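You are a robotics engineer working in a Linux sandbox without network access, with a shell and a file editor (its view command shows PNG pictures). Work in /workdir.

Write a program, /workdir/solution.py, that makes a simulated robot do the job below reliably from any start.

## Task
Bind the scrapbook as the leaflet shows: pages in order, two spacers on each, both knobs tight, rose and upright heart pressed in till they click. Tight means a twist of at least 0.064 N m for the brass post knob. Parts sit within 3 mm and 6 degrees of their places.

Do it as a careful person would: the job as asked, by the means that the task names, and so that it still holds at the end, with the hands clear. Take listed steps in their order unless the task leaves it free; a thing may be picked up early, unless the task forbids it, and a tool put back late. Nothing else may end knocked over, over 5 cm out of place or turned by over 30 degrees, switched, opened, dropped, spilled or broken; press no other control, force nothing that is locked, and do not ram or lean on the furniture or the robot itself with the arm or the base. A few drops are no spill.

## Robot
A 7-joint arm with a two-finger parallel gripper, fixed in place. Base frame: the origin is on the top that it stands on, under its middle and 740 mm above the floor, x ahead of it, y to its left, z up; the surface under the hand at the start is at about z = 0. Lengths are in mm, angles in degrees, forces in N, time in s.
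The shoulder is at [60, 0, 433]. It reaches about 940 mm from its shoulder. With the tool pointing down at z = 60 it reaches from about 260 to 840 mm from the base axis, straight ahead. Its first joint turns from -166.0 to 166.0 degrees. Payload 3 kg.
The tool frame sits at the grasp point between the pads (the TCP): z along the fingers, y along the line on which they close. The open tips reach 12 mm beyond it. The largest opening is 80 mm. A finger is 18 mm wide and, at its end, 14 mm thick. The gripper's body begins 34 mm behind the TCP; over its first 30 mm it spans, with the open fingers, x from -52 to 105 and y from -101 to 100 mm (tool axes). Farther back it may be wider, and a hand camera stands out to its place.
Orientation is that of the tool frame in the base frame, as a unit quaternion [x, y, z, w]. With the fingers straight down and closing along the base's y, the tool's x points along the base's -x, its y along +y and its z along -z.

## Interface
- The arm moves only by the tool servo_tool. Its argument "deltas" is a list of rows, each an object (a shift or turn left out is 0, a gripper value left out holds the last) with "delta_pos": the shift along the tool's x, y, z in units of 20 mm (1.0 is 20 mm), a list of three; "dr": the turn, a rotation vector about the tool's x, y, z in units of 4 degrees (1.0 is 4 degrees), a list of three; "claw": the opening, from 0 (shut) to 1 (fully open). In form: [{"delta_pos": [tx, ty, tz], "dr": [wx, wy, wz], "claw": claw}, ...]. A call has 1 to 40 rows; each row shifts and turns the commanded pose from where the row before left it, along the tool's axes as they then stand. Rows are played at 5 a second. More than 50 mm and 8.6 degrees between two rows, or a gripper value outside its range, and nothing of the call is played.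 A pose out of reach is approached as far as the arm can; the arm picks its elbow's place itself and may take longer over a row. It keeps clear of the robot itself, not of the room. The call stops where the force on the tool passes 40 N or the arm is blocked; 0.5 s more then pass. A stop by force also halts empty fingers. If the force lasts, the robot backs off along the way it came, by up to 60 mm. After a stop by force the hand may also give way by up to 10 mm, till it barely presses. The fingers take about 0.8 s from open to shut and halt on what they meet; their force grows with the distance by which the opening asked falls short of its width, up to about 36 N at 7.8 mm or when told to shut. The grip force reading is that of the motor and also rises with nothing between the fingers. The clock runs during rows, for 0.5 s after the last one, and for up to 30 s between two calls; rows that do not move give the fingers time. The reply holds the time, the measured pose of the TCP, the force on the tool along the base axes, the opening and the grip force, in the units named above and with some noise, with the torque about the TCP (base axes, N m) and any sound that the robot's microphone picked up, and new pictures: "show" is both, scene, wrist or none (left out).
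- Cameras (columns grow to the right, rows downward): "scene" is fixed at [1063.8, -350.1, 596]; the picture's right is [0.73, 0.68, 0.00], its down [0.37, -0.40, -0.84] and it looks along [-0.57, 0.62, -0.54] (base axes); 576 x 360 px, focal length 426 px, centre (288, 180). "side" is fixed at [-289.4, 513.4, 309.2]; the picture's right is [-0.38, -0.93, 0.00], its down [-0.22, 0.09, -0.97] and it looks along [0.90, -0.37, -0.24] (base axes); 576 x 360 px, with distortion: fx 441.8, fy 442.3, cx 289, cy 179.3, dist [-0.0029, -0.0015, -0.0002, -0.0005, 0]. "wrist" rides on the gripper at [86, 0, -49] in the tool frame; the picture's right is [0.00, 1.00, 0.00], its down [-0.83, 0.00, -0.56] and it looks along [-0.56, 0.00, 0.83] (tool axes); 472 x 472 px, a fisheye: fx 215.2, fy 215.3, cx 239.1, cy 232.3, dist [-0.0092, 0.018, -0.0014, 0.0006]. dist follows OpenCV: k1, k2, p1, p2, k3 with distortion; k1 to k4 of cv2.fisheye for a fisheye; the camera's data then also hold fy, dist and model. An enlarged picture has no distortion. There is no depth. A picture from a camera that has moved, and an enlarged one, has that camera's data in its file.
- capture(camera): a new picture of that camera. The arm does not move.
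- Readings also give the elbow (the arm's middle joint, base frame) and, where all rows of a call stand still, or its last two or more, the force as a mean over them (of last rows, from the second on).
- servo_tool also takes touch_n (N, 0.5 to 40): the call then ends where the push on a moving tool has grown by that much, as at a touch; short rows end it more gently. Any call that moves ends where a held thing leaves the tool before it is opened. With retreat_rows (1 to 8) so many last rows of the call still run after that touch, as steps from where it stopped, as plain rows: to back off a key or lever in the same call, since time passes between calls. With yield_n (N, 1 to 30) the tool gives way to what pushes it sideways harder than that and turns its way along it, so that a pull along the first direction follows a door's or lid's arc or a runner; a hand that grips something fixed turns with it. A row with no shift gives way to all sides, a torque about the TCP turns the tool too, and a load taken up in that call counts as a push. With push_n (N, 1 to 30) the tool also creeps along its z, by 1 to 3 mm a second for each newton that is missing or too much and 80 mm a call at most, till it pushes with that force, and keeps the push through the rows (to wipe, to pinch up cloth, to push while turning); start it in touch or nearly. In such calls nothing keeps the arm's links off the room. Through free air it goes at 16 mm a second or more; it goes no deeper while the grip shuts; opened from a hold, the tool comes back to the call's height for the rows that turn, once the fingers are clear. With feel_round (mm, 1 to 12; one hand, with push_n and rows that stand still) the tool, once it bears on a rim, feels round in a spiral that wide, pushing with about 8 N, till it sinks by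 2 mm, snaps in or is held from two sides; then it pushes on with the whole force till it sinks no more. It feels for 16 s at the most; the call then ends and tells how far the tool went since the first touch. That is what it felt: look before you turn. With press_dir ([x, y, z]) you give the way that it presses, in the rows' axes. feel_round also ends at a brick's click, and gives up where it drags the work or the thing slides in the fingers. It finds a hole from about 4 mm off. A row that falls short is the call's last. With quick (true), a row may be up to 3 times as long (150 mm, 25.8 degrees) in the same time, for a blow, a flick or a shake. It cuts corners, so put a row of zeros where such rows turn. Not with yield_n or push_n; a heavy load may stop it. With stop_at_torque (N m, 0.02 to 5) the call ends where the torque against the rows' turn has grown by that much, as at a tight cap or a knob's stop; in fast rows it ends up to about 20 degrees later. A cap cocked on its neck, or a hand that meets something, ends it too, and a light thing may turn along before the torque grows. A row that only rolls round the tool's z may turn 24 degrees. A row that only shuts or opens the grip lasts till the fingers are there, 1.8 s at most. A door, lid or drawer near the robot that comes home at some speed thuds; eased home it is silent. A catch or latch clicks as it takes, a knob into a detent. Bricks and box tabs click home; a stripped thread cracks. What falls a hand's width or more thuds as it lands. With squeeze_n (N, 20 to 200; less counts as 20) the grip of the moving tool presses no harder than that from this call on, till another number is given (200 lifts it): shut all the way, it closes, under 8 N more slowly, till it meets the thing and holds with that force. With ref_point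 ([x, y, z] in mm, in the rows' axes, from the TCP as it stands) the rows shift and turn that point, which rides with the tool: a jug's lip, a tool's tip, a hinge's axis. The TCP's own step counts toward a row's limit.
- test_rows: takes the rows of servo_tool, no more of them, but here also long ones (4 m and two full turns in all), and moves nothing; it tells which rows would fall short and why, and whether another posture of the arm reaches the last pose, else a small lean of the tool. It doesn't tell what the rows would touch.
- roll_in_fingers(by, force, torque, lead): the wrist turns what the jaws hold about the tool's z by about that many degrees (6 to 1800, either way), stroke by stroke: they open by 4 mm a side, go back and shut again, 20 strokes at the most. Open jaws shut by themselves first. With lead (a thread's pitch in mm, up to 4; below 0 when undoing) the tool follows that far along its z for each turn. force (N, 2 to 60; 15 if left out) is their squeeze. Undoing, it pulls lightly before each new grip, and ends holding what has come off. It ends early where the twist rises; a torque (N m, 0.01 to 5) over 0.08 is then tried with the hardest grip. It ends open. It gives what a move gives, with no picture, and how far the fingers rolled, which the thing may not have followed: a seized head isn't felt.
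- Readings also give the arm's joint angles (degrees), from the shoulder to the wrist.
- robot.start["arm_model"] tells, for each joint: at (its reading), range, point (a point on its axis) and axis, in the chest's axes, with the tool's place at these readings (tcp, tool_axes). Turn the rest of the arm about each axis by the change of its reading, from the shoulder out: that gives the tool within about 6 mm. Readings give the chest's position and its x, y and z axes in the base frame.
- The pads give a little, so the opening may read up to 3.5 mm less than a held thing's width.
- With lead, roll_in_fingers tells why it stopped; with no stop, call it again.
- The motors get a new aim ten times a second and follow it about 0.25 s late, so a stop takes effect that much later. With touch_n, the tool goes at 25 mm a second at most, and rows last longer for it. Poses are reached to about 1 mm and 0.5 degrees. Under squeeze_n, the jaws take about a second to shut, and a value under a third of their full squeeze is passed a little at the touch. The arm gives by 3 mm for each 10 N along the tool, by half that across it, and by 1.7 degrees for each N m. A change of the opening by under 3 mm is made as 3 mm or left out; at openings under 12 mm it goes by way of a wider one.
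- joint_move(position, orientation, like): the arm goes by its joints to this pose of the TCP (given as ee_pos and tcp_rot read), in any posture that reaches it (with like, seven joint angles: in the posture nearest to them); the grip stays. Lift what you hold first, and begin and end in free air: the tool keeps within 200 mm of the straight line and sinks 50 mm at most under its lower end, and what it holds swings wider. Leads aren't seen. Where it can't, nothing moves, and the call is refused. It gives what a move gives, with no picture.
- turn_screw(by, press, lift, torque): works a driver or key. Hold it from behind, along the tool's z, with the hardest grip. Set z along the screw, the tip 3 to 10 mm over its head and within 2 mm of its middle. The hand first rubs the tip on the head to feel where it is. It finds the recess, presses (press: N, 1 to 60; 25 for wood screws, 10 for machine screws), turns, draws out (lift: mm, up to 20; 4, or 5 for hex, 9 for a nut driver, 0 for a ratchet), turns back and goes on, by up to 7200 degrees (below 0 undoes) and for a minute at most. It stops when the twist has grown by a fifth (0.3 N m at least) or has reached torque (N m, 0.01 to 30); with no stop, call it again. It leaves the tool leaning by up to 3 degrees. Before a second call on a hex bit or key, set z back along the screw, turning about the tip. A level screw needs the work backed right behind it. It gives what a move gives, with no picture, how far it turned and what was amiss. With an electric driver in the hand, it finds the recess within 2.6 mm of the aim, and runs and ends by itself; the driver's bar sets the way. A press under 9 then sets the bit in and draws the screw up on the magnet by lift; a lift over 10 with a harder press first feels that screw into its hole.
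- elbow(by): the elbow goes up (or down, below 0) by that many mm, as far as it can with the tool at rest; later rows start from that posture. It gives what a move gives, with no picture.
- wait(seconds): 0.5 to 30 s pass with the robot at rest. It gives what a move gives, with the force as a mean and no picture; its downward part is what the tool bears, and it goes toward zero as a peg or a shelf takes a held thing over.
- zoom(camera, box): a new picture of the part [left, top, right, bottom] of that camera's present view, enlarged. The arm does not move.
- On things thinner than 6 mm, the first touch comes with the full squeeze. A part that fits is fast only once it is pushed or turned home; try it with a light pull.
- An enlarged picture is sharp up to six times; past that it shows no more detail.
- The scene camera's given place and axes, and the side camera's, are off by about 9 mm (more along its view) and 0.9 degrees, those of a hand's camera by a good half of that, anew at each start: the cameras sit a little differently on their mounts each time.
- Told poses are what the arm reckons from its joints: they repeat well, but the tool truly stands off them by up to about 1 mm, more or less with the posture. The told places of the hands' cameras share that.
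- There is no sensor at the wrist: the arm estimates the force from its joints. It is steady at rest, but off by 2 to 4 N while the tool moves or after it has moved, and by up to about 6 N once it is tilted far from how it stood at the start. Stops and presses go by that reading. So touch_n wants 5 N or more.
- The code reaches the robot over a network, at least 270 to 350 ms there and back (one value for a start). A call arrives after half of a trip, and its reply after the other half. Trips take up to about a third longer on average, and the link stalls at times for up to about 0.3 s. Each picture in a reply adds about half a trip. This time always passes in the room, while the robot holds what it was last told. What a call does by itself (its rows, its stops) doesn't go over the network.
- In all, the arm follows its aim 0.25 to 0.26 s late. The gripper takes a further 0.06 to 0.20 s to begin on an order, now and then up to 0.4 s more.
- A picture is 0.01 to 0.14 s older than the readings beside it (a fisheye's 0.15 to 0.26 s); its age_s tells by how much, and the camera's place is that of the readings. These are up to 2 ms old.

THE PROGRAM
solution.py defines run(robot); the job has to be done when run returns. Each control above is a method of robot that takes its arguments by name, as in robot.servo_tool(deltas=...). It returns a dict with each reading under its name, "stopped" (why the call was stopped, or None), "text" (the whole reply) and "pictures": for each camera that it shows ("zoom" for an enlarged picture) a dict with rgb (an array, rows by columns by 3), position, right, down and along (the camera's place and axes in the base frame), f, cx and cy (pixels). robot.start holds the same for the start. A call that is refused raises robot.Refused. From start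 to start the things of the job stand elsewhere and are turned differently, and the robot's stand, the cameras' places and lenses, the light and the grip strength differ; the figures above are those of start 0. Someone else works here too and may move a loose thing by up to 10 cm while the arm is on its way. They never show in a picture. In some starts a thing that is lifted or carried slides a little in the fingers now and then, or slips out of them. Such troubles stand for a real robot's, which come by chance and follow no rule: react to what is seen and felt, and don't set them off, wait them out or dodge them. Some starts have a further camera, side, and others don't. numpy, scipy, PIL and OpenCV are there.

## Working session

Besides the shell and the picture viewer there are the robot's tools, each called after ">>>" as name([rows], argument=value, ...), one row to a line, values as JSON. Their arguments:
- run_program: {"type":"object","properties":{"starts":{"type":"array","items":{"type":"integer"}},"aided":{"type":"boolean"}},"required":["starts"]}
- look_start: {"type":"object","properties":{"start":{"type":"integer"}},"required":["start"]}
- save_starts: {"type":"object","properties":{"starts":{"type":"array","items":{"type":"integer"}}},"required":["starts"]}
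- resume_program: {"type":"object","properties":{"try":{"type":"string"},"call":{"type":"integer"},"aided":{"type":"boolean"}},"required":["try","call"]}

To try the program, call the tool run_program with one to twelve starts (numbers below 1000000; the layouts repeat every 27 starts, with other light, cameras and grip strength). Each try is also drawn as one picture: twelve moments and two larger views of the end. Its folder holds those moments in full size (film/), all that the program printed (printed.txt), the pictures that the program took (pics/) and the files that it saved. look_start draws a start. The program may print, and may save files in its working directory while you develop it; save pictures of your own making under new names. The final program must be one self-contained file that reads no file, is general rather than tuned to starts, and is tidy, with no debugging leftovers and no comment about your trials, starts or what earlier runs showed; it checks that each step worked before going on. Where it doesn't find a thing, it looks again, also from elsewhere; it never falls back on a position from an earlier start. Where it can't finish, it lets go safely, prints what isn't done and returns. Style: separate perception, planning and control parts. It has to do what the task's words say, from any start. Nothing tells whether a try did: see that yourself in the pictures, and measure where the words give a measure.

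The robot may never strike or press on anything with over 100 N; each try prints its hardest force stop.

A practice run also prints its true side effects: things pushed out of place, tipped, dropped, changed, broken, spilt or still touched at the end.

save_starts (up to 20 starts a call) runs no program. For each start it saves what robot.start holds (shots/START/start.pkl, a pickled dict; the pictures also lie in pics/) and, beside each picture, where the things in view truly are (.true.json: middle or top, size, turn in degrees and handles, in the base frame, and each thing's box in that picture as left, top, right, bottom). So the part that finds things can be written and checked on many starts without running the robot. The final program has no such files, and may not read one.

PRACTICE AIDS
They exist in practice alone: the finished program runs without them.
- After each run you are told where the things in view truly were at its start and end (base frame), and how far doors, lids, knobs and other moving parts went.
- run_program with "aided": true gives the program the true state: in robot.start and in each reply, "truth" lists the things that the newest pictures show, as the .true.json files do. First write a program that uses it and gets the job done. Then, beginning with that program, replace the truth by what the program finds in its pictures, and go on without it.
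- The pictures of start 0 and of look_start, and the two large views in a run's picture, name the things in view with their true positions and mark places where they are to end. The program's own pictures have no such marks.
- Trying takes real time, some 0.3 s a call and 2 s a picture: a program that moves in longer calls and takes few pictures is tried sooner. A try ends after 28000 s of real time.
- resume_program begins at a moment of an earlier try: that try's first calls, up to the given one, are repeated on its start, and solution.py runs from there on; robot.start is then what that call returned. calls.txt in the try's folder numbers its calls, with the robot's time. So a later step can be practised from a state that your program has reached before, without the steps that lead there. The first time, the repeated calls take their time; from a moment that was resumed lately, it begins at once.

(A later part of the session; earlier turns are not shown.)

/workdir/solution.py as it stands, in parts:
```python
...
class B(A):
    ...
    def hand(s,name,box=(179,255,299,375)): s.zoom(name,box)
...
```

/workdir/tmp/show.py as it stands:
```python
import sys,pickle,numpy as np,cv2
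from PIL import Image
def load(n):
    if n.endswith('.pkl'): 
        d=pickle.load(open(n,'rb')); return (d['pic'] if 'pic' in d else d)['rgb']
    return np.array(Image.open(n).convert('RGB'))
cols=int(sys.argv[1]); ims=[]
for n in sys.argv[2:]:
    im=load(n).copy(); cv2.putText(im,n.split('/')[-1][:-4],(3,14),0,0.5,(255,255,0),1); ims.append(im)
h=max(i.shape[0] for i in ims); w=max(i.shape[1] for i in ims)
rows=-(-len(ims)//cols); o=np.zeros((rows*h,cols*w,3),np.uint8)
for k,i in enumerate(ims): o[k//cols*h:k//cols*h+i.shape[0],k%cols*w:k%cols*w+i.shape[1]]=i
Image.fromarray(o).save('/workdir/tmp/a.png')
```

>>> run_program(starts=[1,7,10,11,13,19], aided=true)

```text
start 1: the program ran to its end; ended at 21 s after 14 calls; force stops 0; side effects: none; picture: runs/010_start1/film.png
truly, at the start (base frame, mm): pink album page middle [264.0, 261.0, 16.0], turned 0.0 degrees; pearl spacer middle [543.0, 10.0, 4.0], turned -55.0 degrees; pearl spacer middle [396.0, 79.0, 15.0], turned -155.0 degrees; green album page middle [811.0, 118.0, 16.0], turned -174.0 degrees; pearl spacer middle [378.0, 325.0, 15.0], turned -153.0 degrees; pearl spacer middle [373.0, 282.0, 15.0], turned 177.0 degrees; yellow album page middle [264.0, 133.0, 16.0], turned 0.0 degrees; pearl spacer middle [425.0, 247.0, 15.0], turned 57.0 degrees; pearl spacer middle [376.0, 251.0, 15.0], turned -26.0 degrees; blue album page middle [829.0, 294.0, 16.0], turned -73.0 degrees; pearl spacer middle [299.0, 342.0, 7.0], turned 3.0 degrees; pearl spacer middle [354.0, 181.0, 15.0], turned -9.0 degrees; front cover middle [532.0, 266.0, 17.0], turned -177.0 degrees; brass post knob middle [632.0, 49.0, 12.0], turned 59.0 degrees; brass post knob middle [635.0, 145.0,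 19.0], turned -86.0 degrees; red paper rose middle [649.0, 225.0, 28.0], turned 0.0 degrees
truly, at the end (base frame, mm): pink album page middle [264.0, 261.0, 16.0], turned 0.0 degrees; pearl spacer middle [543.0, 10.0, 4.0], turned -55.0 degrees; pearl spacer middle [396.0, 79.0, 15.0], turned -155.0 degrees; green album page middle [811.0, 118.0, 16.0], turned -174.0 degrees; pearl spacer middle [378.0, 325.0, 15.0], turned -153.0 degrees; pearl spacer middle [373.0, 282.0, 15.0], turned 177.0 degrees; yellow album page middle [264.0, 133.0, 16.0], turned 0.0 degrees; pearl spacer middle [425.0, 247.0, 15.0], turned 57.0 degrees; pearl spacer middle [376.0, 251.0, 15.0], turned -26.0 degrees; blue album page middle [829.0, 294.0, 16.0], turned -73.0 degrees; pearl spacer middle [299.0, 342.0, 7.0], turned 3.0 degrees; pearl spacer middle [354.0, 181.0, 15.0], turned -9.0 degrees; front cover middle [532.0, 266.0, 17.0], turned -177.0 degrees; brass post knob middle [632.0, 49.0, 12.0], turned 59.0 degrees; brass post knob middle [635.0, 145.0, 19.0], turned -86.0 degrees; red paper rose middle [649.0, 225.0, 28.0], turned 1.0 degrees
wall 5741.071809053421
exact [648. 225.  60.] [[0.5, 0.3, 0.8], [-0.3, 0.3, -0.9], [-0.2, 0.1, 0.5]]
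grip 0 31.6 18.0 [0.4, -1.4, 0.8] None 11.4
go [648. 225.  38.] {} | time: 13.0 ; ee_pos: [648.4, 225.8, 38.3] ; tcp_rot: [-0.707, 0.708, 0.0, 0.001] ; wrist_force: [0.4, -1.2, 0.8] ; mean force: [0.41, -1.33, 0.9] ; torque: [0.26, 0.06, 0.2] ; width: 31.6 ; grasp_force: 17.8 ; joints allow a turn about the tool's z of: [220.0, -170.0]
go [648. 225.  75.] {} | time: 14.3 ; ee_pos: [648.6, 225.4, 74.6] ; tcp_rot: [-0.707, 0.708, 0.0, 0.001] ; wrist_force: [0.3, -0.1, 0.6] ; torque: [0.06, -0.1, -0.12] ; width: 31.5 ; grasp_force: 16.8 ; joints allow a turn about the tool's z of: [220.0, -170.0]
[{'name': 'red paper rose', 'centre': [649.0, 225.0, 64.0], 'size': [35.0, 36.0, 23.0], 'yaw': 1.0, 'tilt': 7, 'foot_top_z': [51.0, 78.0]}]
go [648. 225.  39.] {'touch_n': 6} | time: 18.3 ; ee_pos: [647.7, 225.6, 39.3] ; tcp_rot: [-0.707, 0.708, 0.0, 0.001] ; wrist_force: [0.1, -1.2, 0.4] ; torque: [0.2, -0.07, 0.01] ; width: 31.5 ; grasp_force: 17.3 ; joints allow a turn about the tool's z of: [220.0, -170.0] ; stopped in row 8: the force on the tool changed by as much as was asked; the commanded pose now lies on the row's line, as far along as the tool got
grip 0.65 52.4 0.0 [0.9, -1.4, 0.2] None 19.9

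start 7: the program ran to its end; ended at 18 s after 12 calls; force stops 0; side effects: al rose broken; picture: runs/010_start7/film.png
truly, at the start (base frame, mm): pink album page middle [166.0, 356.0, 16.0], turned -172.0 degrees; pearl spacer middle [358.0, 213.0, 15.0], turned -121.0 degrees; pearl spacer middle [261.0, 149.0, 7.0], turned 168.0 degrees; green album page middle [792.0, 203.0, 16.0], turned -35.0 degrees; pearl spacer middle [382.0, 410.0, 15.0], turned 101.0 degrees; pearl spacer middle [377.0, 249.0, 15.0], turned 50.0 degrees; yellow album page middle [214.0, 233.0, 16.0], turned 0.0 degrees; pearl spacer middle [285.0, 332.0, 15.0], turned -143.0 degrees; pearl spacer middle [333.0, 416.0, 15.0], turned -70.0 degrees; blue album page middle [777.0, 359.0, 16.0], turned 24.0 degrees; pearl spacer middle [564.0, 276.0, 15.0], turned 42.0 degrees; pearl spacer middle [329.0, 286.0, 15.0], turned -18.0 degrees; front cover middle [470.0, 371.0, 17.0], turned 0.0 degrees; brass post knob middle [597.0, 140.0, 11.0], turned -1.0 degrees; brass post knob middle [598.0, 260.0, 19.0], turned 0.0 degrees; red paper rose middle [599.0, 325.0, 28.0], turned 0.0 degrees
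truly, at the end (base frame, mm): pink album page middle [166.0, 356.0, 16.0], turned -172.0 degrees; pearl spacer middle [358.0, 213.0, 15.0], turned -121.0 degrees; pearl spacer middle [261.0, 149.0, 7.0], turned 168.0 degrees; green album page middle [792.0, 203.0, 16.0], turned -35.0 degrees; pearl spacer middle [382.0, 410.0, 15.0], turned 101.0 degrees; pearl spacer middle [377.0, 249.0, 15.0], turned 50.0 degrees; yellow album page middle [214.0, 233.0, 16.0], turned 0.0 degrees; pearl spacer middle [285.0, 332.0, 15.0], turned -143.0 degrees; pearl spacer middle [333.0, 416.0, 15.0], turned -70.0 degrees; blue album page middle [777.0, 359.0, 16.0], turned 24.0 degrees; pearl spacer middle [564.0, 276.0, 15.0], turned 42.0 degrees; pearl spacer middle [329.0, 286.0, 15.0], turned -18.0 degrees; front cover middle [470.0, 371.0, 17.0], turned 0.0 degrees; brass post knob middle [597.0, 140.0, 11.0], turned -1.0 degrees; brass post knob middle [598.0, 260.0, 19.0], turned 0.0 degrees; red paper rose middle [599.0, 325.0, 28.0], turned -2.0 degrees
wall 5759.919611930847
exact [598. 325.  60.] [[-0.1, 0.2, 1.0]]
grip 0 27.0 30.4 [-0.9, 0.3, -0.2] None 9.5
go [598. 325.  38.] {} | time: 11.1 ; ee_pos: [597.6, 325.6, 38.8] ; tcp_rot: [0.708, -0.707, 0.0, 0.0] ; wrist_force: [-0.8, 0.2, -0.2] ; mean force: [-0.92, 0.22, -0.19] ; torque: [-0.07, 0.0, 0.21] ; width: 26.9 ; grasp_force: 30.8 ; joints allow a turn about the tool's z of: [210.0, -180.0]
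go [598. 325.  75.] {} | time: 12.2 ; ee_pos: [597.3, 324.9, 74.8] ; tcp_rot: [0.708, -0.707, 0.0, 0.0] ; wrist_force: [-0.7, -0.3, -0.2] ; torque: [0.05, 0.11, 0.07] ; width: 26.9 ; grasp_force: 30.8 ; joints allow a turn about the tool's z of: [210.0, -180.0]
[{'name': 'red paper rose', 'centre': [597.0, 323.0, 65.0], 'size': [35.0, 36.0, 23.0], 'yaw': -2.0, 'tilt': 10, 'foot_top_z': [50.0, 81.0]}]
go [598. 325.  39.] {'touch_n': 6} | time: 15.6 ; ee_pos: [597.3, 325.4, 39.3] ; tcp_rot: [0.708, -0.706, -0.001, -0.001] ; wrist_force: [-0.9, -0.6, 0.5] ; torque: [0.07, -0.01, 0.29] ; width: 26.7 ; grasp_force: 31.4 ; joints allow a turn about the tool's z of: [210.0, -180.0]
grip 0.65 51.7 0.0 [-0.9, -1.0, 0.5] None 16.9

start 10: the program ran to its end; ended at 49 s after 33 calls; force stops 0; side effects: none; picture: runs/010_start10/film.png
truly, at the start (base frame, mm): pink album page middle [255.0, 372.0, 16.0], turned 174.0 degrees; pearl spacer middle [454.0, 41.0, 4.0], turned -144.0 degrees; pearl spacer middle [626.0, 59.0, 4.0], turned 31.0 degrees; green album page middle [877.0, 120.0, 16.0], turned -87.0 degrees; pearl spacer middle [418.0, 220.0, 15.0], turned 0.0 degrees; pearl spacer middle [350.0, 355.0, 15.0], turned 99.0 degrees; yellow album page middle [314.0, 183.0, 16.0], turned 0.0 degrees; pearl spacer middle [466.0, 314.0, 15.0], turned 82.0 degrees; pearl spacer middle [378.0, 317.0, 15.0], turned -102.0 degrees; blue album page middle [823.0, 323.0, 16.0], turned -138.0 degrees; pearl spacer middle [297.0, 282.0, 15.0], turned -10.0 degrees; pearl spacer middle [665.0, 390.0, 7.0], turned -174.0 degrees; front cover middle [570.0, 321.0, 17.0], turned 0.0 degrees; brass post knob middle [698.0, 155.0, 19.0], turned 0.0 degrees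; brass post knob middle [698.0, 210.0, 19.0], turned 0.0 degrees; red paper rose middle [699.0, 275.0, 28.0], turned 0.0 degrees
truly, at the end (base frame, mm): pink album page middle [255.0, 372.0, 16.0], turned 174.0 degrees; pearl spacer middle [454.0, 41.0, 4.0], turned -144.0 degrees; pearl spacer middle [626.0, 59.0, 4.0], turned 31.0 degrees; green album page middle [877.0, 120.0, 16.0], turned -87.0 degrees; pearl spacer middle [418.0, 220.0, 15.0], turned 0.0 degrees; pearl spacer middle [350.0, 355.0, 15.0], turned 99.0 degrees; yellow album page middle [314.0, 183.0, 16.0], turned 0.0 degrees; pearl spacer middle [466.0, 314.0, 15.0], turned 82.0 degrees; pearl spacer middle [378.0, 317.0, 15.0], turned -102.0 degrees; blue album page middle [823.0, 323.0, 16.0], turned -138.0 degrees; pearl spacer middle [297.0, 282.0, 15.0], turned -10.0 degrees; pearl spacer middle [665.0, 390.0, 7.0], turned -174.0 degrees; front cover middle [570.0, 321.0, 17.0], turned 0.0 degrees; brass post knob middle [698.0, 155.0, 19.0], turned 0.0 degrees; brass post knob middle [698.0, 210.0, 19.0], turned 0.0 degrees; red paper rose middle [582.0, 310.0, 27.0], turned 2.0 degrees
': 'red paper rose', 'centre': [583.0, 310.0, 28.0], 'size': [35.0, 36.0, 23.0], 'yaw': 2.0, 'tilt': 0, 'foot_top_z': [17.0, 40.0]}]
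go [582. 309.  40.] {'touch_n': 6} | time: 38.9 ; ee_pos: [582.4, 309.8, 51.4] ; tcp_rot: [-0.7, 0.714, -0.001, 0.001] ; wrist_force: [0.9, -1.0, -1.9] ; torque: [0.01, 0.11, -0.12] ; width: 0.0 ; grasp_force: 19.0 ; joints allow a turn about the tool's z of: [130.0, -190.0] ; heard: snap ; stopped in row 15: the force on the tool changed by as much as was asked; the commanded pose now lies on the row's line, as far along as the tool got
go [582.4 309.8  51.4] {} | time: 40.6 ; ee_pos: [581.9, 308.9, 51.7] ; tcp_rot: [-0.7, 0.714, -0.001, 0.001] ; wrist_force: [0.9, -1.2, -1.7] ; mean force: [0.89, -1.12, -1.76] ; torque: [-0.01, -0.05, -0.2] ; width: 0.0 ; grasp_force: 18.6 ; joints allow a turn about the tool's z of: [130.0, -190.0]
go [582. 309.  40.] {'touch_n': 10} | time: 42.3 ; ee_pos: [582.1, 308.9, 51.3] ; tcp_rot: [-0.7, 0.714, -0.001, 0.001] ; wrist_force: [1.0, -1.4, -0.7] ; torque: [0.06, 0.0, -0.22] ; width: 0.0 ; grasp_force: 19.1 ; joints allow a turn about the tool's z of: [130.0, -190.0] ; stopped in row 4: the force on the tool changed by as much as was asked; the commanded pose now lies on the row's line, as far along as the tool got
go [582.1 308.9  51.3] {} | time: 44.0 ; ee_pos: [582.1, 308.9, 51.3] ; tcp_rot: [-0.7, 0.714, -0.001, 0.001] ; wrist_force: [1.1, -1.5, -0.9] ; mean force: [1.15, -1.44, -0.92] ; torque: [0.07, 0.0, -0.22] ; width: 0.0 ; grasp_force: 19.0 ; joints allow a turn about the tool's z of: [130.0, -190.0]
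go [582. 309.  40.] {'touch_n': 15} | time: 45.9 ; ee_pos: [582.1, 309.0, 51.3] ; tcp_rot: [-0.7, 0.714, -0.001, 0.001] ; wrist_force: [0.1, -1.9, -0.2] ; torque: [0.16, -0.06, -0.29] ; width: 0.0 ; grasp_force: 19.5 ; joints allow a turn about the tool's z of: [130.0, -190.0] ; stopped in row 5: the force on the tool changed by as much as was asked; the commanded pose now lies on the row's line, as far along as the tool got
go [582.1 309.   51.3] {} | time: 47.6 ; ee_pos: [582.1, 309.0, 51.3] ; tcp_rot: [-0.7, 0.714, -0.001, 0.001] ; wrist_force: [0.2, -1.7, -0.7] ; mean force: [0.25, -1.68, -0.68] ; torque: [0.17, -0.07, -0.29] ; width: 0.0 ; grasp_force: 18.5 ; joints allow a turn about the tool's z of: [130.0, -190.0]
[{'name': 'red paper rose', 'centre': [582.0, 310.0, 27.0], 'size': [35.0, 36.0, 23.0], 'yaw': 2.0, 'tilt': 0, 'foot_top_z': [16.0, 39.0]}]
wall 5823.51379442215

start 11: the program ran to its end; ended at 38 s after 24 calls; force stops 0; side effects: none; picture: runs/010_start11/film.png
truly, at the start (base frame, mm): pink album page middle [149.0, 325.0, 16.0], turned 165.0 degrees; pearl spacer middle [456.0, 55.0, 4.0], turned -65.0 degrees; pearl spacer middle [375.0, 74.0, 4.0], turned 67.0 degrees; green album page middle [774.0, 115.0, 16.0], turned 117.0 degrees; pearl spacer middle [297.0, 356.0, 15.0], turned -22.0 degrees; pearl spacer middle [372.0, 281.0, 15.0], turned -145.0 degrees; yellow album page middle [214.0, 183.0, 16.0], turned 0.0 degrees; pearl spacer middle [343.0, 371.0, 15.0], turned -180.0 degrees; pearl spacer middle [251.0, 366.0, 15.0], turned -112.0 degrees; blue album page middle [812.0, 360.0, 16.0], turned 65.0 degrees; pearl spacer middle [367.0, 326.0, 15.0], turned -138.0 degrees; pearl spacer middle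 [562.0, 390.0, 7.0], turned 170.0 degrees; front cover middle [470.0, 321.0, 17.0], turned 0.0 degrees; brass post knob middle [576.0, 165.0, 19.0], turned -175.0 degrees; brass post knob middle [696.0, 300.0, 19.0], turned -172.0 degrees; red paper rose middle [599.0, 275.0, 28.0], turned 0.0 degrees
truly, at the end (base frame, mm): pink album page middle [149.0, 325.0, 16.0], turned 165.0 degrees; pearl spacer middle [456.0, 55.0, 4.0], turned -65.0 degrees; pearl spacer middle [375.0, 74.0, 4.0], turned 67.0 degrees; green album page middle [774.0, 115.0, 16.0], turned 117.0 degrees; pearl spacer middle [297.0, 356.0, 15.0], turned -22.0 degrees; pearl spacer middle [372.0, 281.0, 15.0], turned -145.0 degrees; yellow album page middle [214.0, 183.0, 16.0], turned 0.0 degrees; pearl spacer middle [343.0, 371.0, 15.0], turned -180.0 degrees; pearl spacer middle [251.0, 366.0, 15.0], turned -112.0 degrees; blue album page middle [812.0, 360.0, 16.0], turned 65.0 degrees; pearl spacer middle [367.0, 326.0, 15.0], turned -138.0 degrees; pearl spacer middle [562.0, 390.0, 7.0], turned 170.0 degrees; front cover middle [470.0, 322.0, 17.0], turned 1.0 degrees; brass post knob middle [576.0, 165.0, 19.0], turned -175.0 degrees; brass post knob middle [696.0, 300.0, 19.0], turned -172.0 degrees; red paper rose middle [482.0, 311.0, 27.0], turned 2.0 degrees
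6.9, 274.9, 74.2] ; tcp_rot: [-0.705, 0.709, 0.0, 0.0] ; wrist_force: [1.8, 1.4, 1.3] ; torque: [-0.04, 0.04, 0.01] ; width: 31.5 ; grasp_force: 17.4 ; joints allow a turn about the tool's z of: [220.0, -180.0]
[{'name': 'red paper rose', 'centre': [597.0, 276.0, 65.0], 'size': [35.0, 36.0, 23.0], 'yaw': 2.0, 'tilt': 9, 'foot_top_z': [50.0, 79.0]}]
exact [482. 309.  50.] [[-0.5, 0.3, -0.5], [0.0, -0.5, 0.3], [0.3, 1.0, 0.3], [0.0, -0.5, 0.4]]
go [482. 309.  28.] {'touch_n': 6} | time: 21.3 ; ee_pos: [482.7, 309.4, 39.5] ; tcp_rot: [-0.705, 0.709, 0.0, 0.0] ; wrist_force: [0.1, 1.4, 2.0] ; torque: [-0.17, 0.08, -0.04] ; width: 32.0 ; grasp_force: 19.1 ; joints allow a turn about the tool's z of: [220.0, -200.0] ; stopped in row 8: the force on the tool changed by as much as was asked; the commanded pose now lies on the row's line, as far along as the tool got
[{'name': 'red paper rose', 'centre': [482.0, 310.0, 30.0], 'size': [35.0, 36.0, 23.0], 'yaw': 2.0, 'tilt': 9, 'foot_top_z': [15.0, 44.0]}]
go [482.7 309.4  39.5] {'push_n': 6} | time: 24.8 ; ee_pos: [482.5, 309.2, 39.1] ; tcp_rot: [-0.705, 0.709, 0.001, -0.001] ; wrist_force: [-0.3, 0.9, 5.6] ; mean force: [-0.08, 0.98, 5.26] ; torque: [-0.21, 0.18, -0.04] ; width: 32.0 ; grasp_force: 18.4 ; joints allow a turn about the tool's z of: [220.0, -200.0]
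go [482.5 309.2  39.1] {'push_n': 10} | time: 27.9 ; ee_pos: [482.4, 309.2, 38.7] ; tcp_rot: [-0.706, 0.708, 0.001, 0.0] ; wrist_force: [-0.3, 0.7, 9.9] ; mean force: [-0.42, 0.58, 9.73] ; torque: [-0.21, 0.25, -0.02] ; width: 32.0 ; grasp_force: 18.6 ; joints allow a turn about the tool's z of: [220.0, -200.0]
go [482.4 309.2  38.7] {'push_n': 14} | time: 31.0 ; ee_pos: [482.6, 309.5, 38.6] ; tcp_rot: [-0.706, 0.708, 0.002, -0.001] ; wrist_force: [-1.0, -0.5, 12.7] ; mean force: [-1.19, -0.64, 13.55] ; torque: [-0.18, 0.33, -0.05] ; width: 32.0 ; grasp_force: 18.4 ; joints allow a turn about the tool's z of: [220.0, -200.0]
go [482.6 309.5  38.6] {'push_n': 18} | time: 34.0 ; ee_pos: [483.0, 309.2, 36.1] ; tcp_rot: [-0.706, 0.708, 0.004, -0.001] ; wrist_force: [-2.1, -2.0, 16.5] ; mean force: [-2.18, -1.81, 16.75] ; torque: [-0.14, 0.4, 0.01] ; width: 33.0 ; grasp_force: 20.7 ; joints allow a turn about the tool's z of: [220.0, -200.0] ; heard: snap
grip 0.65 52.0 0.2 [-0.2, 1.1, 0.4] None 36.1
[{'name': 'red paper rose', 'centre': [482.0, 311.0, 27.0], 'size': [35.0, 36.0, 23.0], 'yaw': 2.0, 'tilt': 0, 'foot_top_z': [16.0, 39.0]}]
wall 5819.659551143646

start 13: the program crashed; ended at 10 s after 8 calls; force stops 0; side effects: none; picture: runs/010_start13/film.png
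truly, at the start (base frame, mm): pink album page middle [155.0, 396.0, 16.0], turned 42.0 degrees; pearl spacer middle [421.0, 169.0, 15.0], turned 105.0 degrees; pearl spacer middle [519.0, 123.0, 4.0], turned 84.0 degrees; green album page middle [788.0, 152.0, 15.0], turned 157.0 degrees; pearl spacer middle [306.0, 315.0, 15.0], turned 13.0 degrees; pearl spacer middle [340.0, 422.0, 15.0], turned -108.0 degrees; yellow album page middle [214.0, 233.0, 16.0], turned 0.0 degrees; pearl spacer middle [372.0, 423.0, 15.0], turned 0.0 degrees; pearl spacer middle [442.0, 323.0, 15.0], turned -100.0 degrees; blue album page middle [747.0, 397.0, 16.0], turned 175.0 degrees; pearl spacer middle [363.0, 291.0, 15.0], turned -104.0 degrees; pearl spacer middle [324.0, 272.0, 15.0], turned 60.0 degrees; front cover middle [472.0, 395.0, 17.0], turned 0.0 degrees; brass post knob middle [726.0, 317.0, 19.0], turned 135.0 degrees; brass post knob middle [598.0, 260.0, 19.0], turned 0.0 degrees; red paper rose middle [599.0, 325.0, 28.0], turned 0.0 degrees
truly, at the end (base frame, mm): pink album page middle [155.0, 396.0, 16.0], turned 42.0 degrees; pearl spacer middle [421.0, 169.0, 15.0], turned 105.0 degrees; pearl spacer middle [519.0, 123.0, 4.0], turned 84.0 degrees; green album page middle [788.0, 152.0, 15.0], turned 157.0 degrees; pearl spacer middle [306.0, 315.0, 15.0], turned 13.0 degrees; pearl spacer middle [340.0, 422.0, 15.0], turned -108.0 degrees; yellow album page middle [214.0, 233.0, 16.0], turned 0.0 degrees; pearl spacer middle [372.0, 423.0, 15.0], turned 0.0 degrees; pearl spacer middle [442.0, 323.0, 15.0], turned -100.0 degrees; blue album page middle [747.0, 397.0, 16.0], turned 175.0 degrees; pearl spacer middle [363.0, 291.0, 15.0], turned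 -104.0 degrees; pearl spacer middle [324.0, 272.0, 15.0], turned 60.0 degrees; front cover middle [472.0, 395.0, 17.0], turned 0.0 degrees; brass post knob middle [726.0, 317.0, 19.0], turned 135.0 degrees; brass post knob middle [598.0, 260.0, 19.0], turned 0.0 degrees; red paper rose middle [599.0, 325.0, 28.0], turned 0.0 degrees
wall 5741.0372042655945
exact [598. 325.  60.] [[-433.6, -93.9, 247.1], [-433.6, -93.9, 247.1], [-433.6, -93.9, 247.1], [-433.6, -93.9, 247.1]]
Traceback (most recent call last):
  File "solution.py", line 87, in run
    a.exact([*ro,60]); a.go([*ro,z],step=10)
                       ~~~~^^^^^^^^^^^^^^^^^
  File "solution.py", line 56, in go
    r=s.take(s.r.servo_tool(deltas=rows,**k))
             ~~~~~~~~~~~~~~^^^^^^^^^^^^^^^^^
Refused: the rows must be a list of 1 to 40 entries

start 19: the program ran to its end; ended at 43 s after 28 calls; force stops 0; side effects: none; picture: runs/010_start19/film.png
truly, at the start (base frame, mm): pink album page middle [244.0, 338.0, 16.0], turned 179.0 degrees; pearl spacer middle [623.0, 122.0, 4.0], turned 61.0 degrees; pearl spacer middle [476.0, 130.0, 4.0], turned 29.0 degrees; green album page middle [796.0, 149.0, 15.0], turned 44.0 degrees; pearl spacer middle [452.0, 324.0, 15.0], turned 163.0 degrees; pearl spacer middle [354.0, 259.0, 15.0], turned -130.0 degrees; yellow album page middle [264.0, 233.0, 16.0], turned 0.0 degrees; pearl spacer middle [360.0, 303.0, 15.0], turned -10.0 degrees; pearl spacer middle [454.0, 363.0, 15.0], turned 7.0 degrees; blue album page middle [806.0, 359.0, 16.0], turned 89.0 degrees; pearl spacer middle [223.0, 421.0, 15.0], turned 28.0 degrees; pearl spacer middle [451.0, 426.0, 15.0], turned -46.0 degrees; front cover middle [549.0, 359.0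, 17.0], turned -177.0 degrees; brass post knob middle [642.0, 184.0, 19.0], turned -157.0 degrees; brass post knob middle [623.0, 238.0, 19.0], turned 85.0 degrees; red paper rose middle [649.0, 325.0, 28.0], turned 0.0 degrees
truly, at the end (base frame, mm): pink album page middle [244.0, 338.0, 16.0], turned 179.0 degrees; pearl spacer middle [623.0, 122.0, 4.0], turned 61.0 degrees; pearl spacer middle [476.0, 130.0, 4.0], turned 29.0 degrees; green album page middle [796.0, 149.0, 15.0], turned 44.0 degrees; pearl spacer middle [452.0, 324.0, 15.0], turned 163.0 degrees; pearl spacer middle [354.0, 259.0, 15.0], turned -130.0 degrees; yellow album page middle [264.0, 233.0, 16.0], turned 0.0 degrees; pearl spacer middle [360.0, 303.0, 15.0], turned -10.0 degrees; pearl spacer middle [454.0, 363.0, 15.0], turned 7.0 degrees; blue album page middle [806.0, 359.0, 16.0], turned 89.0 degrees; pearl spacer middle [223.0, 421.0, 15.0], turned 28.0 degrees; pearl spacer middle [451.0, 426.0, 15.0], turned -46.0 degrees; front cover middle [549.0, 360.0, 17.0], turned -177.0 degrees; brass post knob middle [642.0, 184.0, 19.0], turned -157.0 degrees; brass post knob middle [623.0, 238.0, 19.0], turned 85.0 degrees; red paper rose middle [537.0, 371.0, 28.0], turned 2.0 degrees
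: 16.2 ; ee_pos: [647.8, 324.7, 75.2] ; tcp_rot: [-0.706, 0.708, -0.001, 0.001] ; wrist_force: [1.0, 0.8, -1.7] ; torque: [-0.01, 0.29, -0.15] ; width: 32.5 ; grasp_force: 18.3 ; joints allow a turn about the tool's z of: [210.0, -180.0]
[{'name': 'red paper rose', 'centre': [648.0, 325.0, 70.0], 'size': [35.0, 36.0, 23.0], 'yaw': 2.0, 'tilt': 4, 'foot_top_z': [57.0, 83.0]}]
exact [537. 371.  46.] [[-0.4, 0.4, 0.0], [-0.4, 0.4, 0.0], [0.4, -0.2, -0.1], [0.5, -0.3, -0.1]]
go [537. 371.  24.] {'touch_n': 6} | time: 26.7 ; ee_pos: [536.3, 371.2, 34.9] ; tcp_rot: [-0.706, 0.708, -0.001, 0.001] ; wrist_force: [1.6, -0.9, -0.2] ; torque: [0.16, 0.3, 0.0] ; width: 33.2 ; grasp_force: 19.9 ; joints allow a turn about the tool's z of: [210.0, -190.0] ; stopped in row 8: the force on the tool changed by as much as was asked; the commanded pose now lies on the row's line, as far along as the tool got
[{'name': 'red paper rose', 'centre': [537.0, 371.0, 30.0], 'size': [35.0, 36.0, 23.0], 'yaw': 2.0, 'tilt': 4, 'foot_top_z': [17.0, 43.0]}]
go [536.3 371.2  34.9] {'push_n': 6} | time: 30.2 ; ee_pos: [536.4, 371.3, 34.9] ; tcp_rot: [-0.706, 0.708, 0.0, 0.0] ; wrist_force: [-1.3, -2.9, 6.8] ; mean force: [-0.83, -2.54, 5.92] ; torque: [0.12, 0.37, 0.01] ; width: 33.2 ; grasp_force: 19.8 ; joints allow a turn about the tool's z of: [210.0, -190.0]
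go [536.4 371.3  34.9] {'push_n': 10} | time: 33.3 ; ee_pos: [536.6, 371.4, 34.9] ; tcp_rot: [-0.706, 0.708, 0.0, 0.0] ; wrist_force: [-3.0, -4.2, 11.4] ; mean force: [-2.56, -3.84, 10.05] ; torque: [0.11, 0.39, 0.01] ; width: 33.2 ; grasp_force: 20.4 ; joints allow a turn about the tool's z of: [210.0, -190.0]
go [536.6 371.4  34.9] {'push_n': 14} | time: 36.3 ; ee_pos: [536.7, 371.5, 34.9] ; tcp_rot: [-0.706, 0.708, 0.0, 0.0] ; wrist_force: [-3.9, -4.8, 13.7] ; mean force: [-3.89, -4.85, 13.54] ; torque: [0.09, 0.42, -0.02] ; width: 33.2 ; grasp_force: 20.3 ; joints allow a turn about the tool's z of: [210.0, -190.0]
go [536.7 371.5  34.9] {'push_n': 18} | time: 39.3 ; ee_pos: [536.7, 371.5, 34.9] ; tcp_rot: [-0.706, 0.708, 0.0, 0.0] ; wrist_force: [-3.9, -4.4, 17.3] ; mean force: [-4.06, -4.48, 17.6] ; torque: [0.06, 0.48, 0.0] ; width: 33.2 ; grasp_force: 20.4 ; joints allow a turn about the tool's z of: [210.0, -190.0]
grip 0.65 52.1 0.0 [0.7, 1.7, -0.9] None 41.4
[{'name': 'red paper rose', 'centre': [537.0, 371.0, 28.0], 'size': [35.0, 36.0, 23.0], 'yaw': 2.0, 'tilt': 0, 'foot_top_z': [17.0, 40.0]}]
wall 5881.867062568665
```

```bash
cd /workdir; grep -H wall runs/010_*/printed.txt; head -12 tmp/ps.txt; grep -h -i stop runs/010_start13/printed.txt | cut -c1-500| head -3; python3 tmp/show.py 4 runs/010_start{10,11,19}/side.pkl runs/010_start10/h3.pkl
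```

```text
runs/010_start1/printed.txt:wall 5741.071809053421
runs/010_start10/printed.txt:wall 5741.0524344444275
runs/010_start10/printed.txt:wall 5823.51379442215
runs/010_start11/printed.txt:wall 5741.175765037537
runs/010_start11/printed.txt:wall 5819.659551143646
runs/010_start13/printed.txt:wall 5741.0372042655945
runs/010_start19/printed.txt:wall 5761.716252326965
runs/010_start19/printed.txt:wall 5881.867062568665
runs/010_start7/printed.txt:wall 5759.919611930847
USER       PID %CPU %MEM    VSZ   RSS TTY      STAT START   TIME COMMAND
root         1  0.3  0.3  65000 12772 ?        S<Ll 06:41   0:07 /process_api --firecracker-init --addr 0.0.0.0:2024 --max-ws-buffer-size 32768 --bloc
root       677  0.3  0.0      0     0 ?        I    06:41   0:06 [kdamond.0]
USER       PID %CPU %MEM    VSZ   RSS TTY      STAT START   TIME COMMAND
root         1  0.3  0.3  65516 13096 ?        S<Ll 06:41   0:07 /process_api --firecracker-init --addr 0.0.0.0:2024 --max-ws-buffer-size 32768 --bloc
root       677  0.3  0.0      0     0 ?        I    06:41   0:06 [kdamond.0]
USER       PID %CPU %MEM    VSZ   RSS TTY      STAT START   TIME COMMAND
root         1  0.3  0.3  64996 12768 ?        S<Ll 06:41   0:07 /process_api --firecracker-init --addr 0.0.0.0:2024 --max-ws-buffer-size 32768 --bloc
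root       677  0.3  0.0      0     0 ?        I    06:41   0:06 [kdamond.0]
```

View /workdir/tmp/a.png

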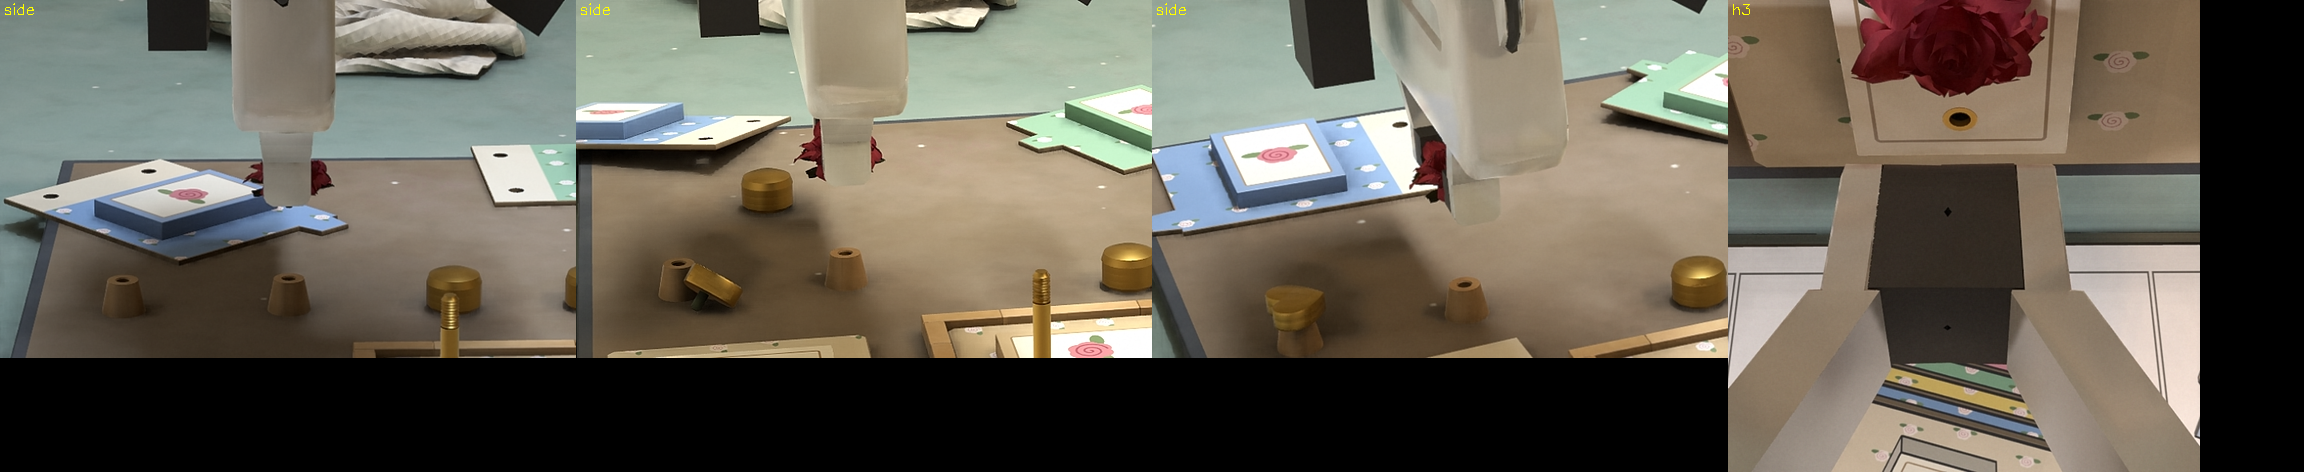

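```bash
mkdir -p /workdir/src && cd /workdir && cat > src/a_head.py <<'E'
"""Binds the scrapbook: four pages with two spacers each, front cover, two knobs, rose and heart.

Lengths are in mm, angles in degrees, forces in N. A pose is a 4 x 4 matrix in the base frame.
The file has five parts: geometry and the kit's measures, perception, planning, control, the job.
"""
import itertools

import cv2
import numpy as np
from scipy import ndimage
from scipy.optimize import least_squares
from scipy.spatial.transform import Rotation

cv2.setNumThreads(1)


class Trouble(Exception):
    """A step did not work out; the caller may look again and try anew."""


# ======================================================================================
# Geometry
# ======================================================================================

X, Y, UP = np.eye(3)


def unit(v):
    v = np.asarray(v, float)
    return v / (np.linalg.norm(v, axis=-1, keepdims=True) + 1e-12)


def wrap(degrees):
    return (degrees + 180.0) % 360.0 - 180.0


def bearing(v):
    return float(np.degrees(np.arctan2(v[1], v[0])))


def angle(a, b):
    return float(np.degrees(np.arccos(np.clip(unit(a) @ unit(b), -1, 1))))


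def spin(axis, degrees):
    return cv2.Rodrigues(np.asarray(axis, float) * np.radians(degrees))[0]


def turn_between(a, b):
    """The shortest rotation that takes direction a to direction b."""
    axis = np.cross(a, b)
    if np.linalg.norm(axis) < 1e-9:
        axis = np.cross(a, X if abs(a[0]) < 0.9 else Y)
    return spin(unit(axis), angle(a, b))


def pose(axes=np.eye(3), at=(0, 0, 0)):
    matrix = np.eye(4)
    matrix[:3, :3], matrix[:3, 3] = axes, at
    return matrix


def level_pose(at, yaw):
    return pose(spin(UP, yaw), at)


def apply(matrix, points):
    return np.asarray(points, float) @ matrix[:3, :3].T + matrix[:3, 3]


def shifted(matrix, by):
    return pose(matrix[:3, :3], matrix[:3, 3] + by)


def raised(matrix, by):
    return shifted(matrix, by * UP)


def backed(hand, by):
    """The hand drawn back along its own fingers."""
    return shifted(hand, -by * hand[:3, 2])


def tilt(matrix):
    return angle(matrix[:3, 2], UP)


def yaw(matrix):
    return bearing(matrix[:3, 0])


def apart(a, b):
    """Distance and angle between two poses."""
    turn = np.linalg.norm(Rotation.from_matrix(a[:3, :3].T @ b[:3, :3]).as_rotvec(degrees=True))
    return float(np.linalg.norm(a[:3, 3] - b[:3, 3])), float(turn)


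def hand_axes(heading, pitch=0.0):
    """Fingers down, camera side towards the heading; a pitch above 0 lifts the camera side."""
    return spin(UP, heading) @ np.diag([1.0, -1.0, -1.0]) @ spin(Y, pitch)


def heading_change(a, b):
    """The part of the rotation from pose a to pose b that is a turn about the vertical."""
    quaternion = Rotation.from_matrix(b[:3, :3] @ a[:3, :3].T).as_quat()
    return wrap(2 * np.degrees(np.arctan2(quaternion[2], quaternion[3])))


def line(a, b, step, turn_step, turn=None):
    """Poses from a (left out) to b on a straight line; turn says which way round the hand goes."""
    turn = heading_change(a, b) if turn is None else turn
    lean = Rotation.from_matrix(spin(UP, -turn) @ b[:3, :3] @ a[:3, :3].T).as_rotvec(degrees=True)
    shift = b[:3, 3] - a[:3, 3]
    count = int(np.ceil(max(np.linalg.norm(shift) / step,
                            np.hypot(turn, np.linalg.norm(lean)) / turn_step, 1)))
    return [pose(spin(UP, turn * t) @ spin(lean, t) @ a[:3, :3], a[:3, 3] + t * shift)
            for t in np.arange(1, count + 1) / count]


def ring(radius, z, count=24, at=(0.0, 0.0)):
    turn = np.arange(count) * 2 * np.pi / count
    return np.c_[at[0] + radius * np.cos(turn), at[1] + radius * np.sin(turn), np.full(count, z)]


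def rectangle(x0, x1, y0, y1, z):
    return np.array([[x0, y0, z], [x1, y0, z], [x1, y1, z], [x0, y1, z]], float)


def lattice(x0, x1, y0, y1, z, step):
    xs, ys = (np.linspace(a, b, int(abs(b - a) / step) + 2) for a, b in ((x0, x1), (y0, y1)))
    return np.array([[x, y, z] for x in xs for y in ys])


def along(corners, step, closed=True):
    """Evenly spread points on a polygon, and the polygon's direction at each."""
    corners = np.vstack([corners, corners[:1]]) if closed else np.asarray(corners, float)
    sides = np.diff(corners, axis=0)
    ends = np.cumsum(np.linalg.norm(sides, axis=1))
    count = max(2, int(ends[-1] / step))
    spots = (np.arange(count) + 0.5) * ends[-1] / count
    side = np.searchsorted(ends, spots)
    way = unit(sides[side])
    return corners[side + 1] - way * (ends[side] - spots)[:, None], way
E
cat > dev/rec.py <<'E'


# ---- development wrapper
import pickle as _pickle, time as _time
class Recorder:
    def __init__(self, robot):
        self._r, self.start, self.Refused = robot, robot.start, robot.Refused
        self._f = open('replies.pkl', 'wb'); self._t = open('log.txt', 'w'); self._n = 0; self._t0 = _time.time()
        _pickle.dump(('start', {}, robot.start), self._f)
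    def say(self, *a):
        print(*a, file=self._t, flush=True)
    def __getattr__(self, name):
        def call(**k):
            self._n += 1
            short = {a: (len(b) if a == 'deltas' else b) for a, b in k.items()}
            try:
                r = getattr(self._r, name)(**k)
            except self.Refused as e:
                _pickle.dump((name, k, str(e)), self._f); self.say('  #%d' % self._n, name, short, 'REFUSED', e); raise
            _pickle.dump((name, k, r), self._f); self._f.flush()
            text = ' ; '.join(l for l in r['text'].split('\n') if not l.startswith(('chest', 'elbow', 'tcp_rot', 'joints allow')))
            self.say('  #%d w%d' % (self._n, _time.time() - self._t0), name, short, text)
            return r
        return call
E
cat > dev/s1.py <<'E'
def run(robot):
    robot=Recorder(robot)
    r=robot.start
    aim=pose(Rotation.from_quat(r['tcp_rot']).as_matrix(),r['ee_pos'])
    def move(*goals):
        nonlocal aim
        rows=[]
        for g in goals:
            for p in line(aim,g,45,8):
                d=np.linalg.inv(aim)@p
                rows.append({'delta_pos':(d[:3,3]/20).tolist(),'dr':(Rotation.from_matrix(d[:3,:3]).as_rotvec(degrees=True)/4).tolist()}); aim=p
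        robot.test_rows(deltas=rows[:40])
        for i in range(0,len(rows),40): r=robot.servo_tool(deltas=rows[i:i+40])
        now=pose(Rotation.from_quat(r['tcp_rot']).as_matrix(),r['ee_pos'])
        if r['stopped'] or apart(now,aim)[0]>3: aim=now; print('short',r['text'][-200:])
    b=bearing(aim[:3,3])
    up=aim.copy(); up[2,3]=360
    move(up,pose(hand_axes(b+180,30),spin(UP,b)@[450,0,450]))
    robot.capture(camera='wrist')
    T={t['name']:t for t in r['truth']}
    c=np.array(T['front cover']['centre']); v=np.array(T['blue album page']['centre'])+T['green album page']['centre']-np.array(T['pink album page']['centre'])-T['yellow album page']['centre']
    K=level_pose([c[0],c[1],0],round(bearing(v)/45)*45)@pose(at=(0,-126,0))
    for x in sorted((-220,0,220),key=lambda x:np.linalg.norm(apply(K,[x,0,0])-aim[:3,3])):
        cam=apply(K,[x,-10,330]); 
        d=np.hypot(cam[0],cam[1]); cam[:2]*=np.clip(d,420,720)/d
        A=hand_axes(yaw(K)-90,15)
        move(pose(A,cam-A@[86,0,-49]))
        robot.capture(camera='wrist')
E
cat src/a_head.py dev/rec.py dev/s1.py > solution.py
```

```text
(no output)
```

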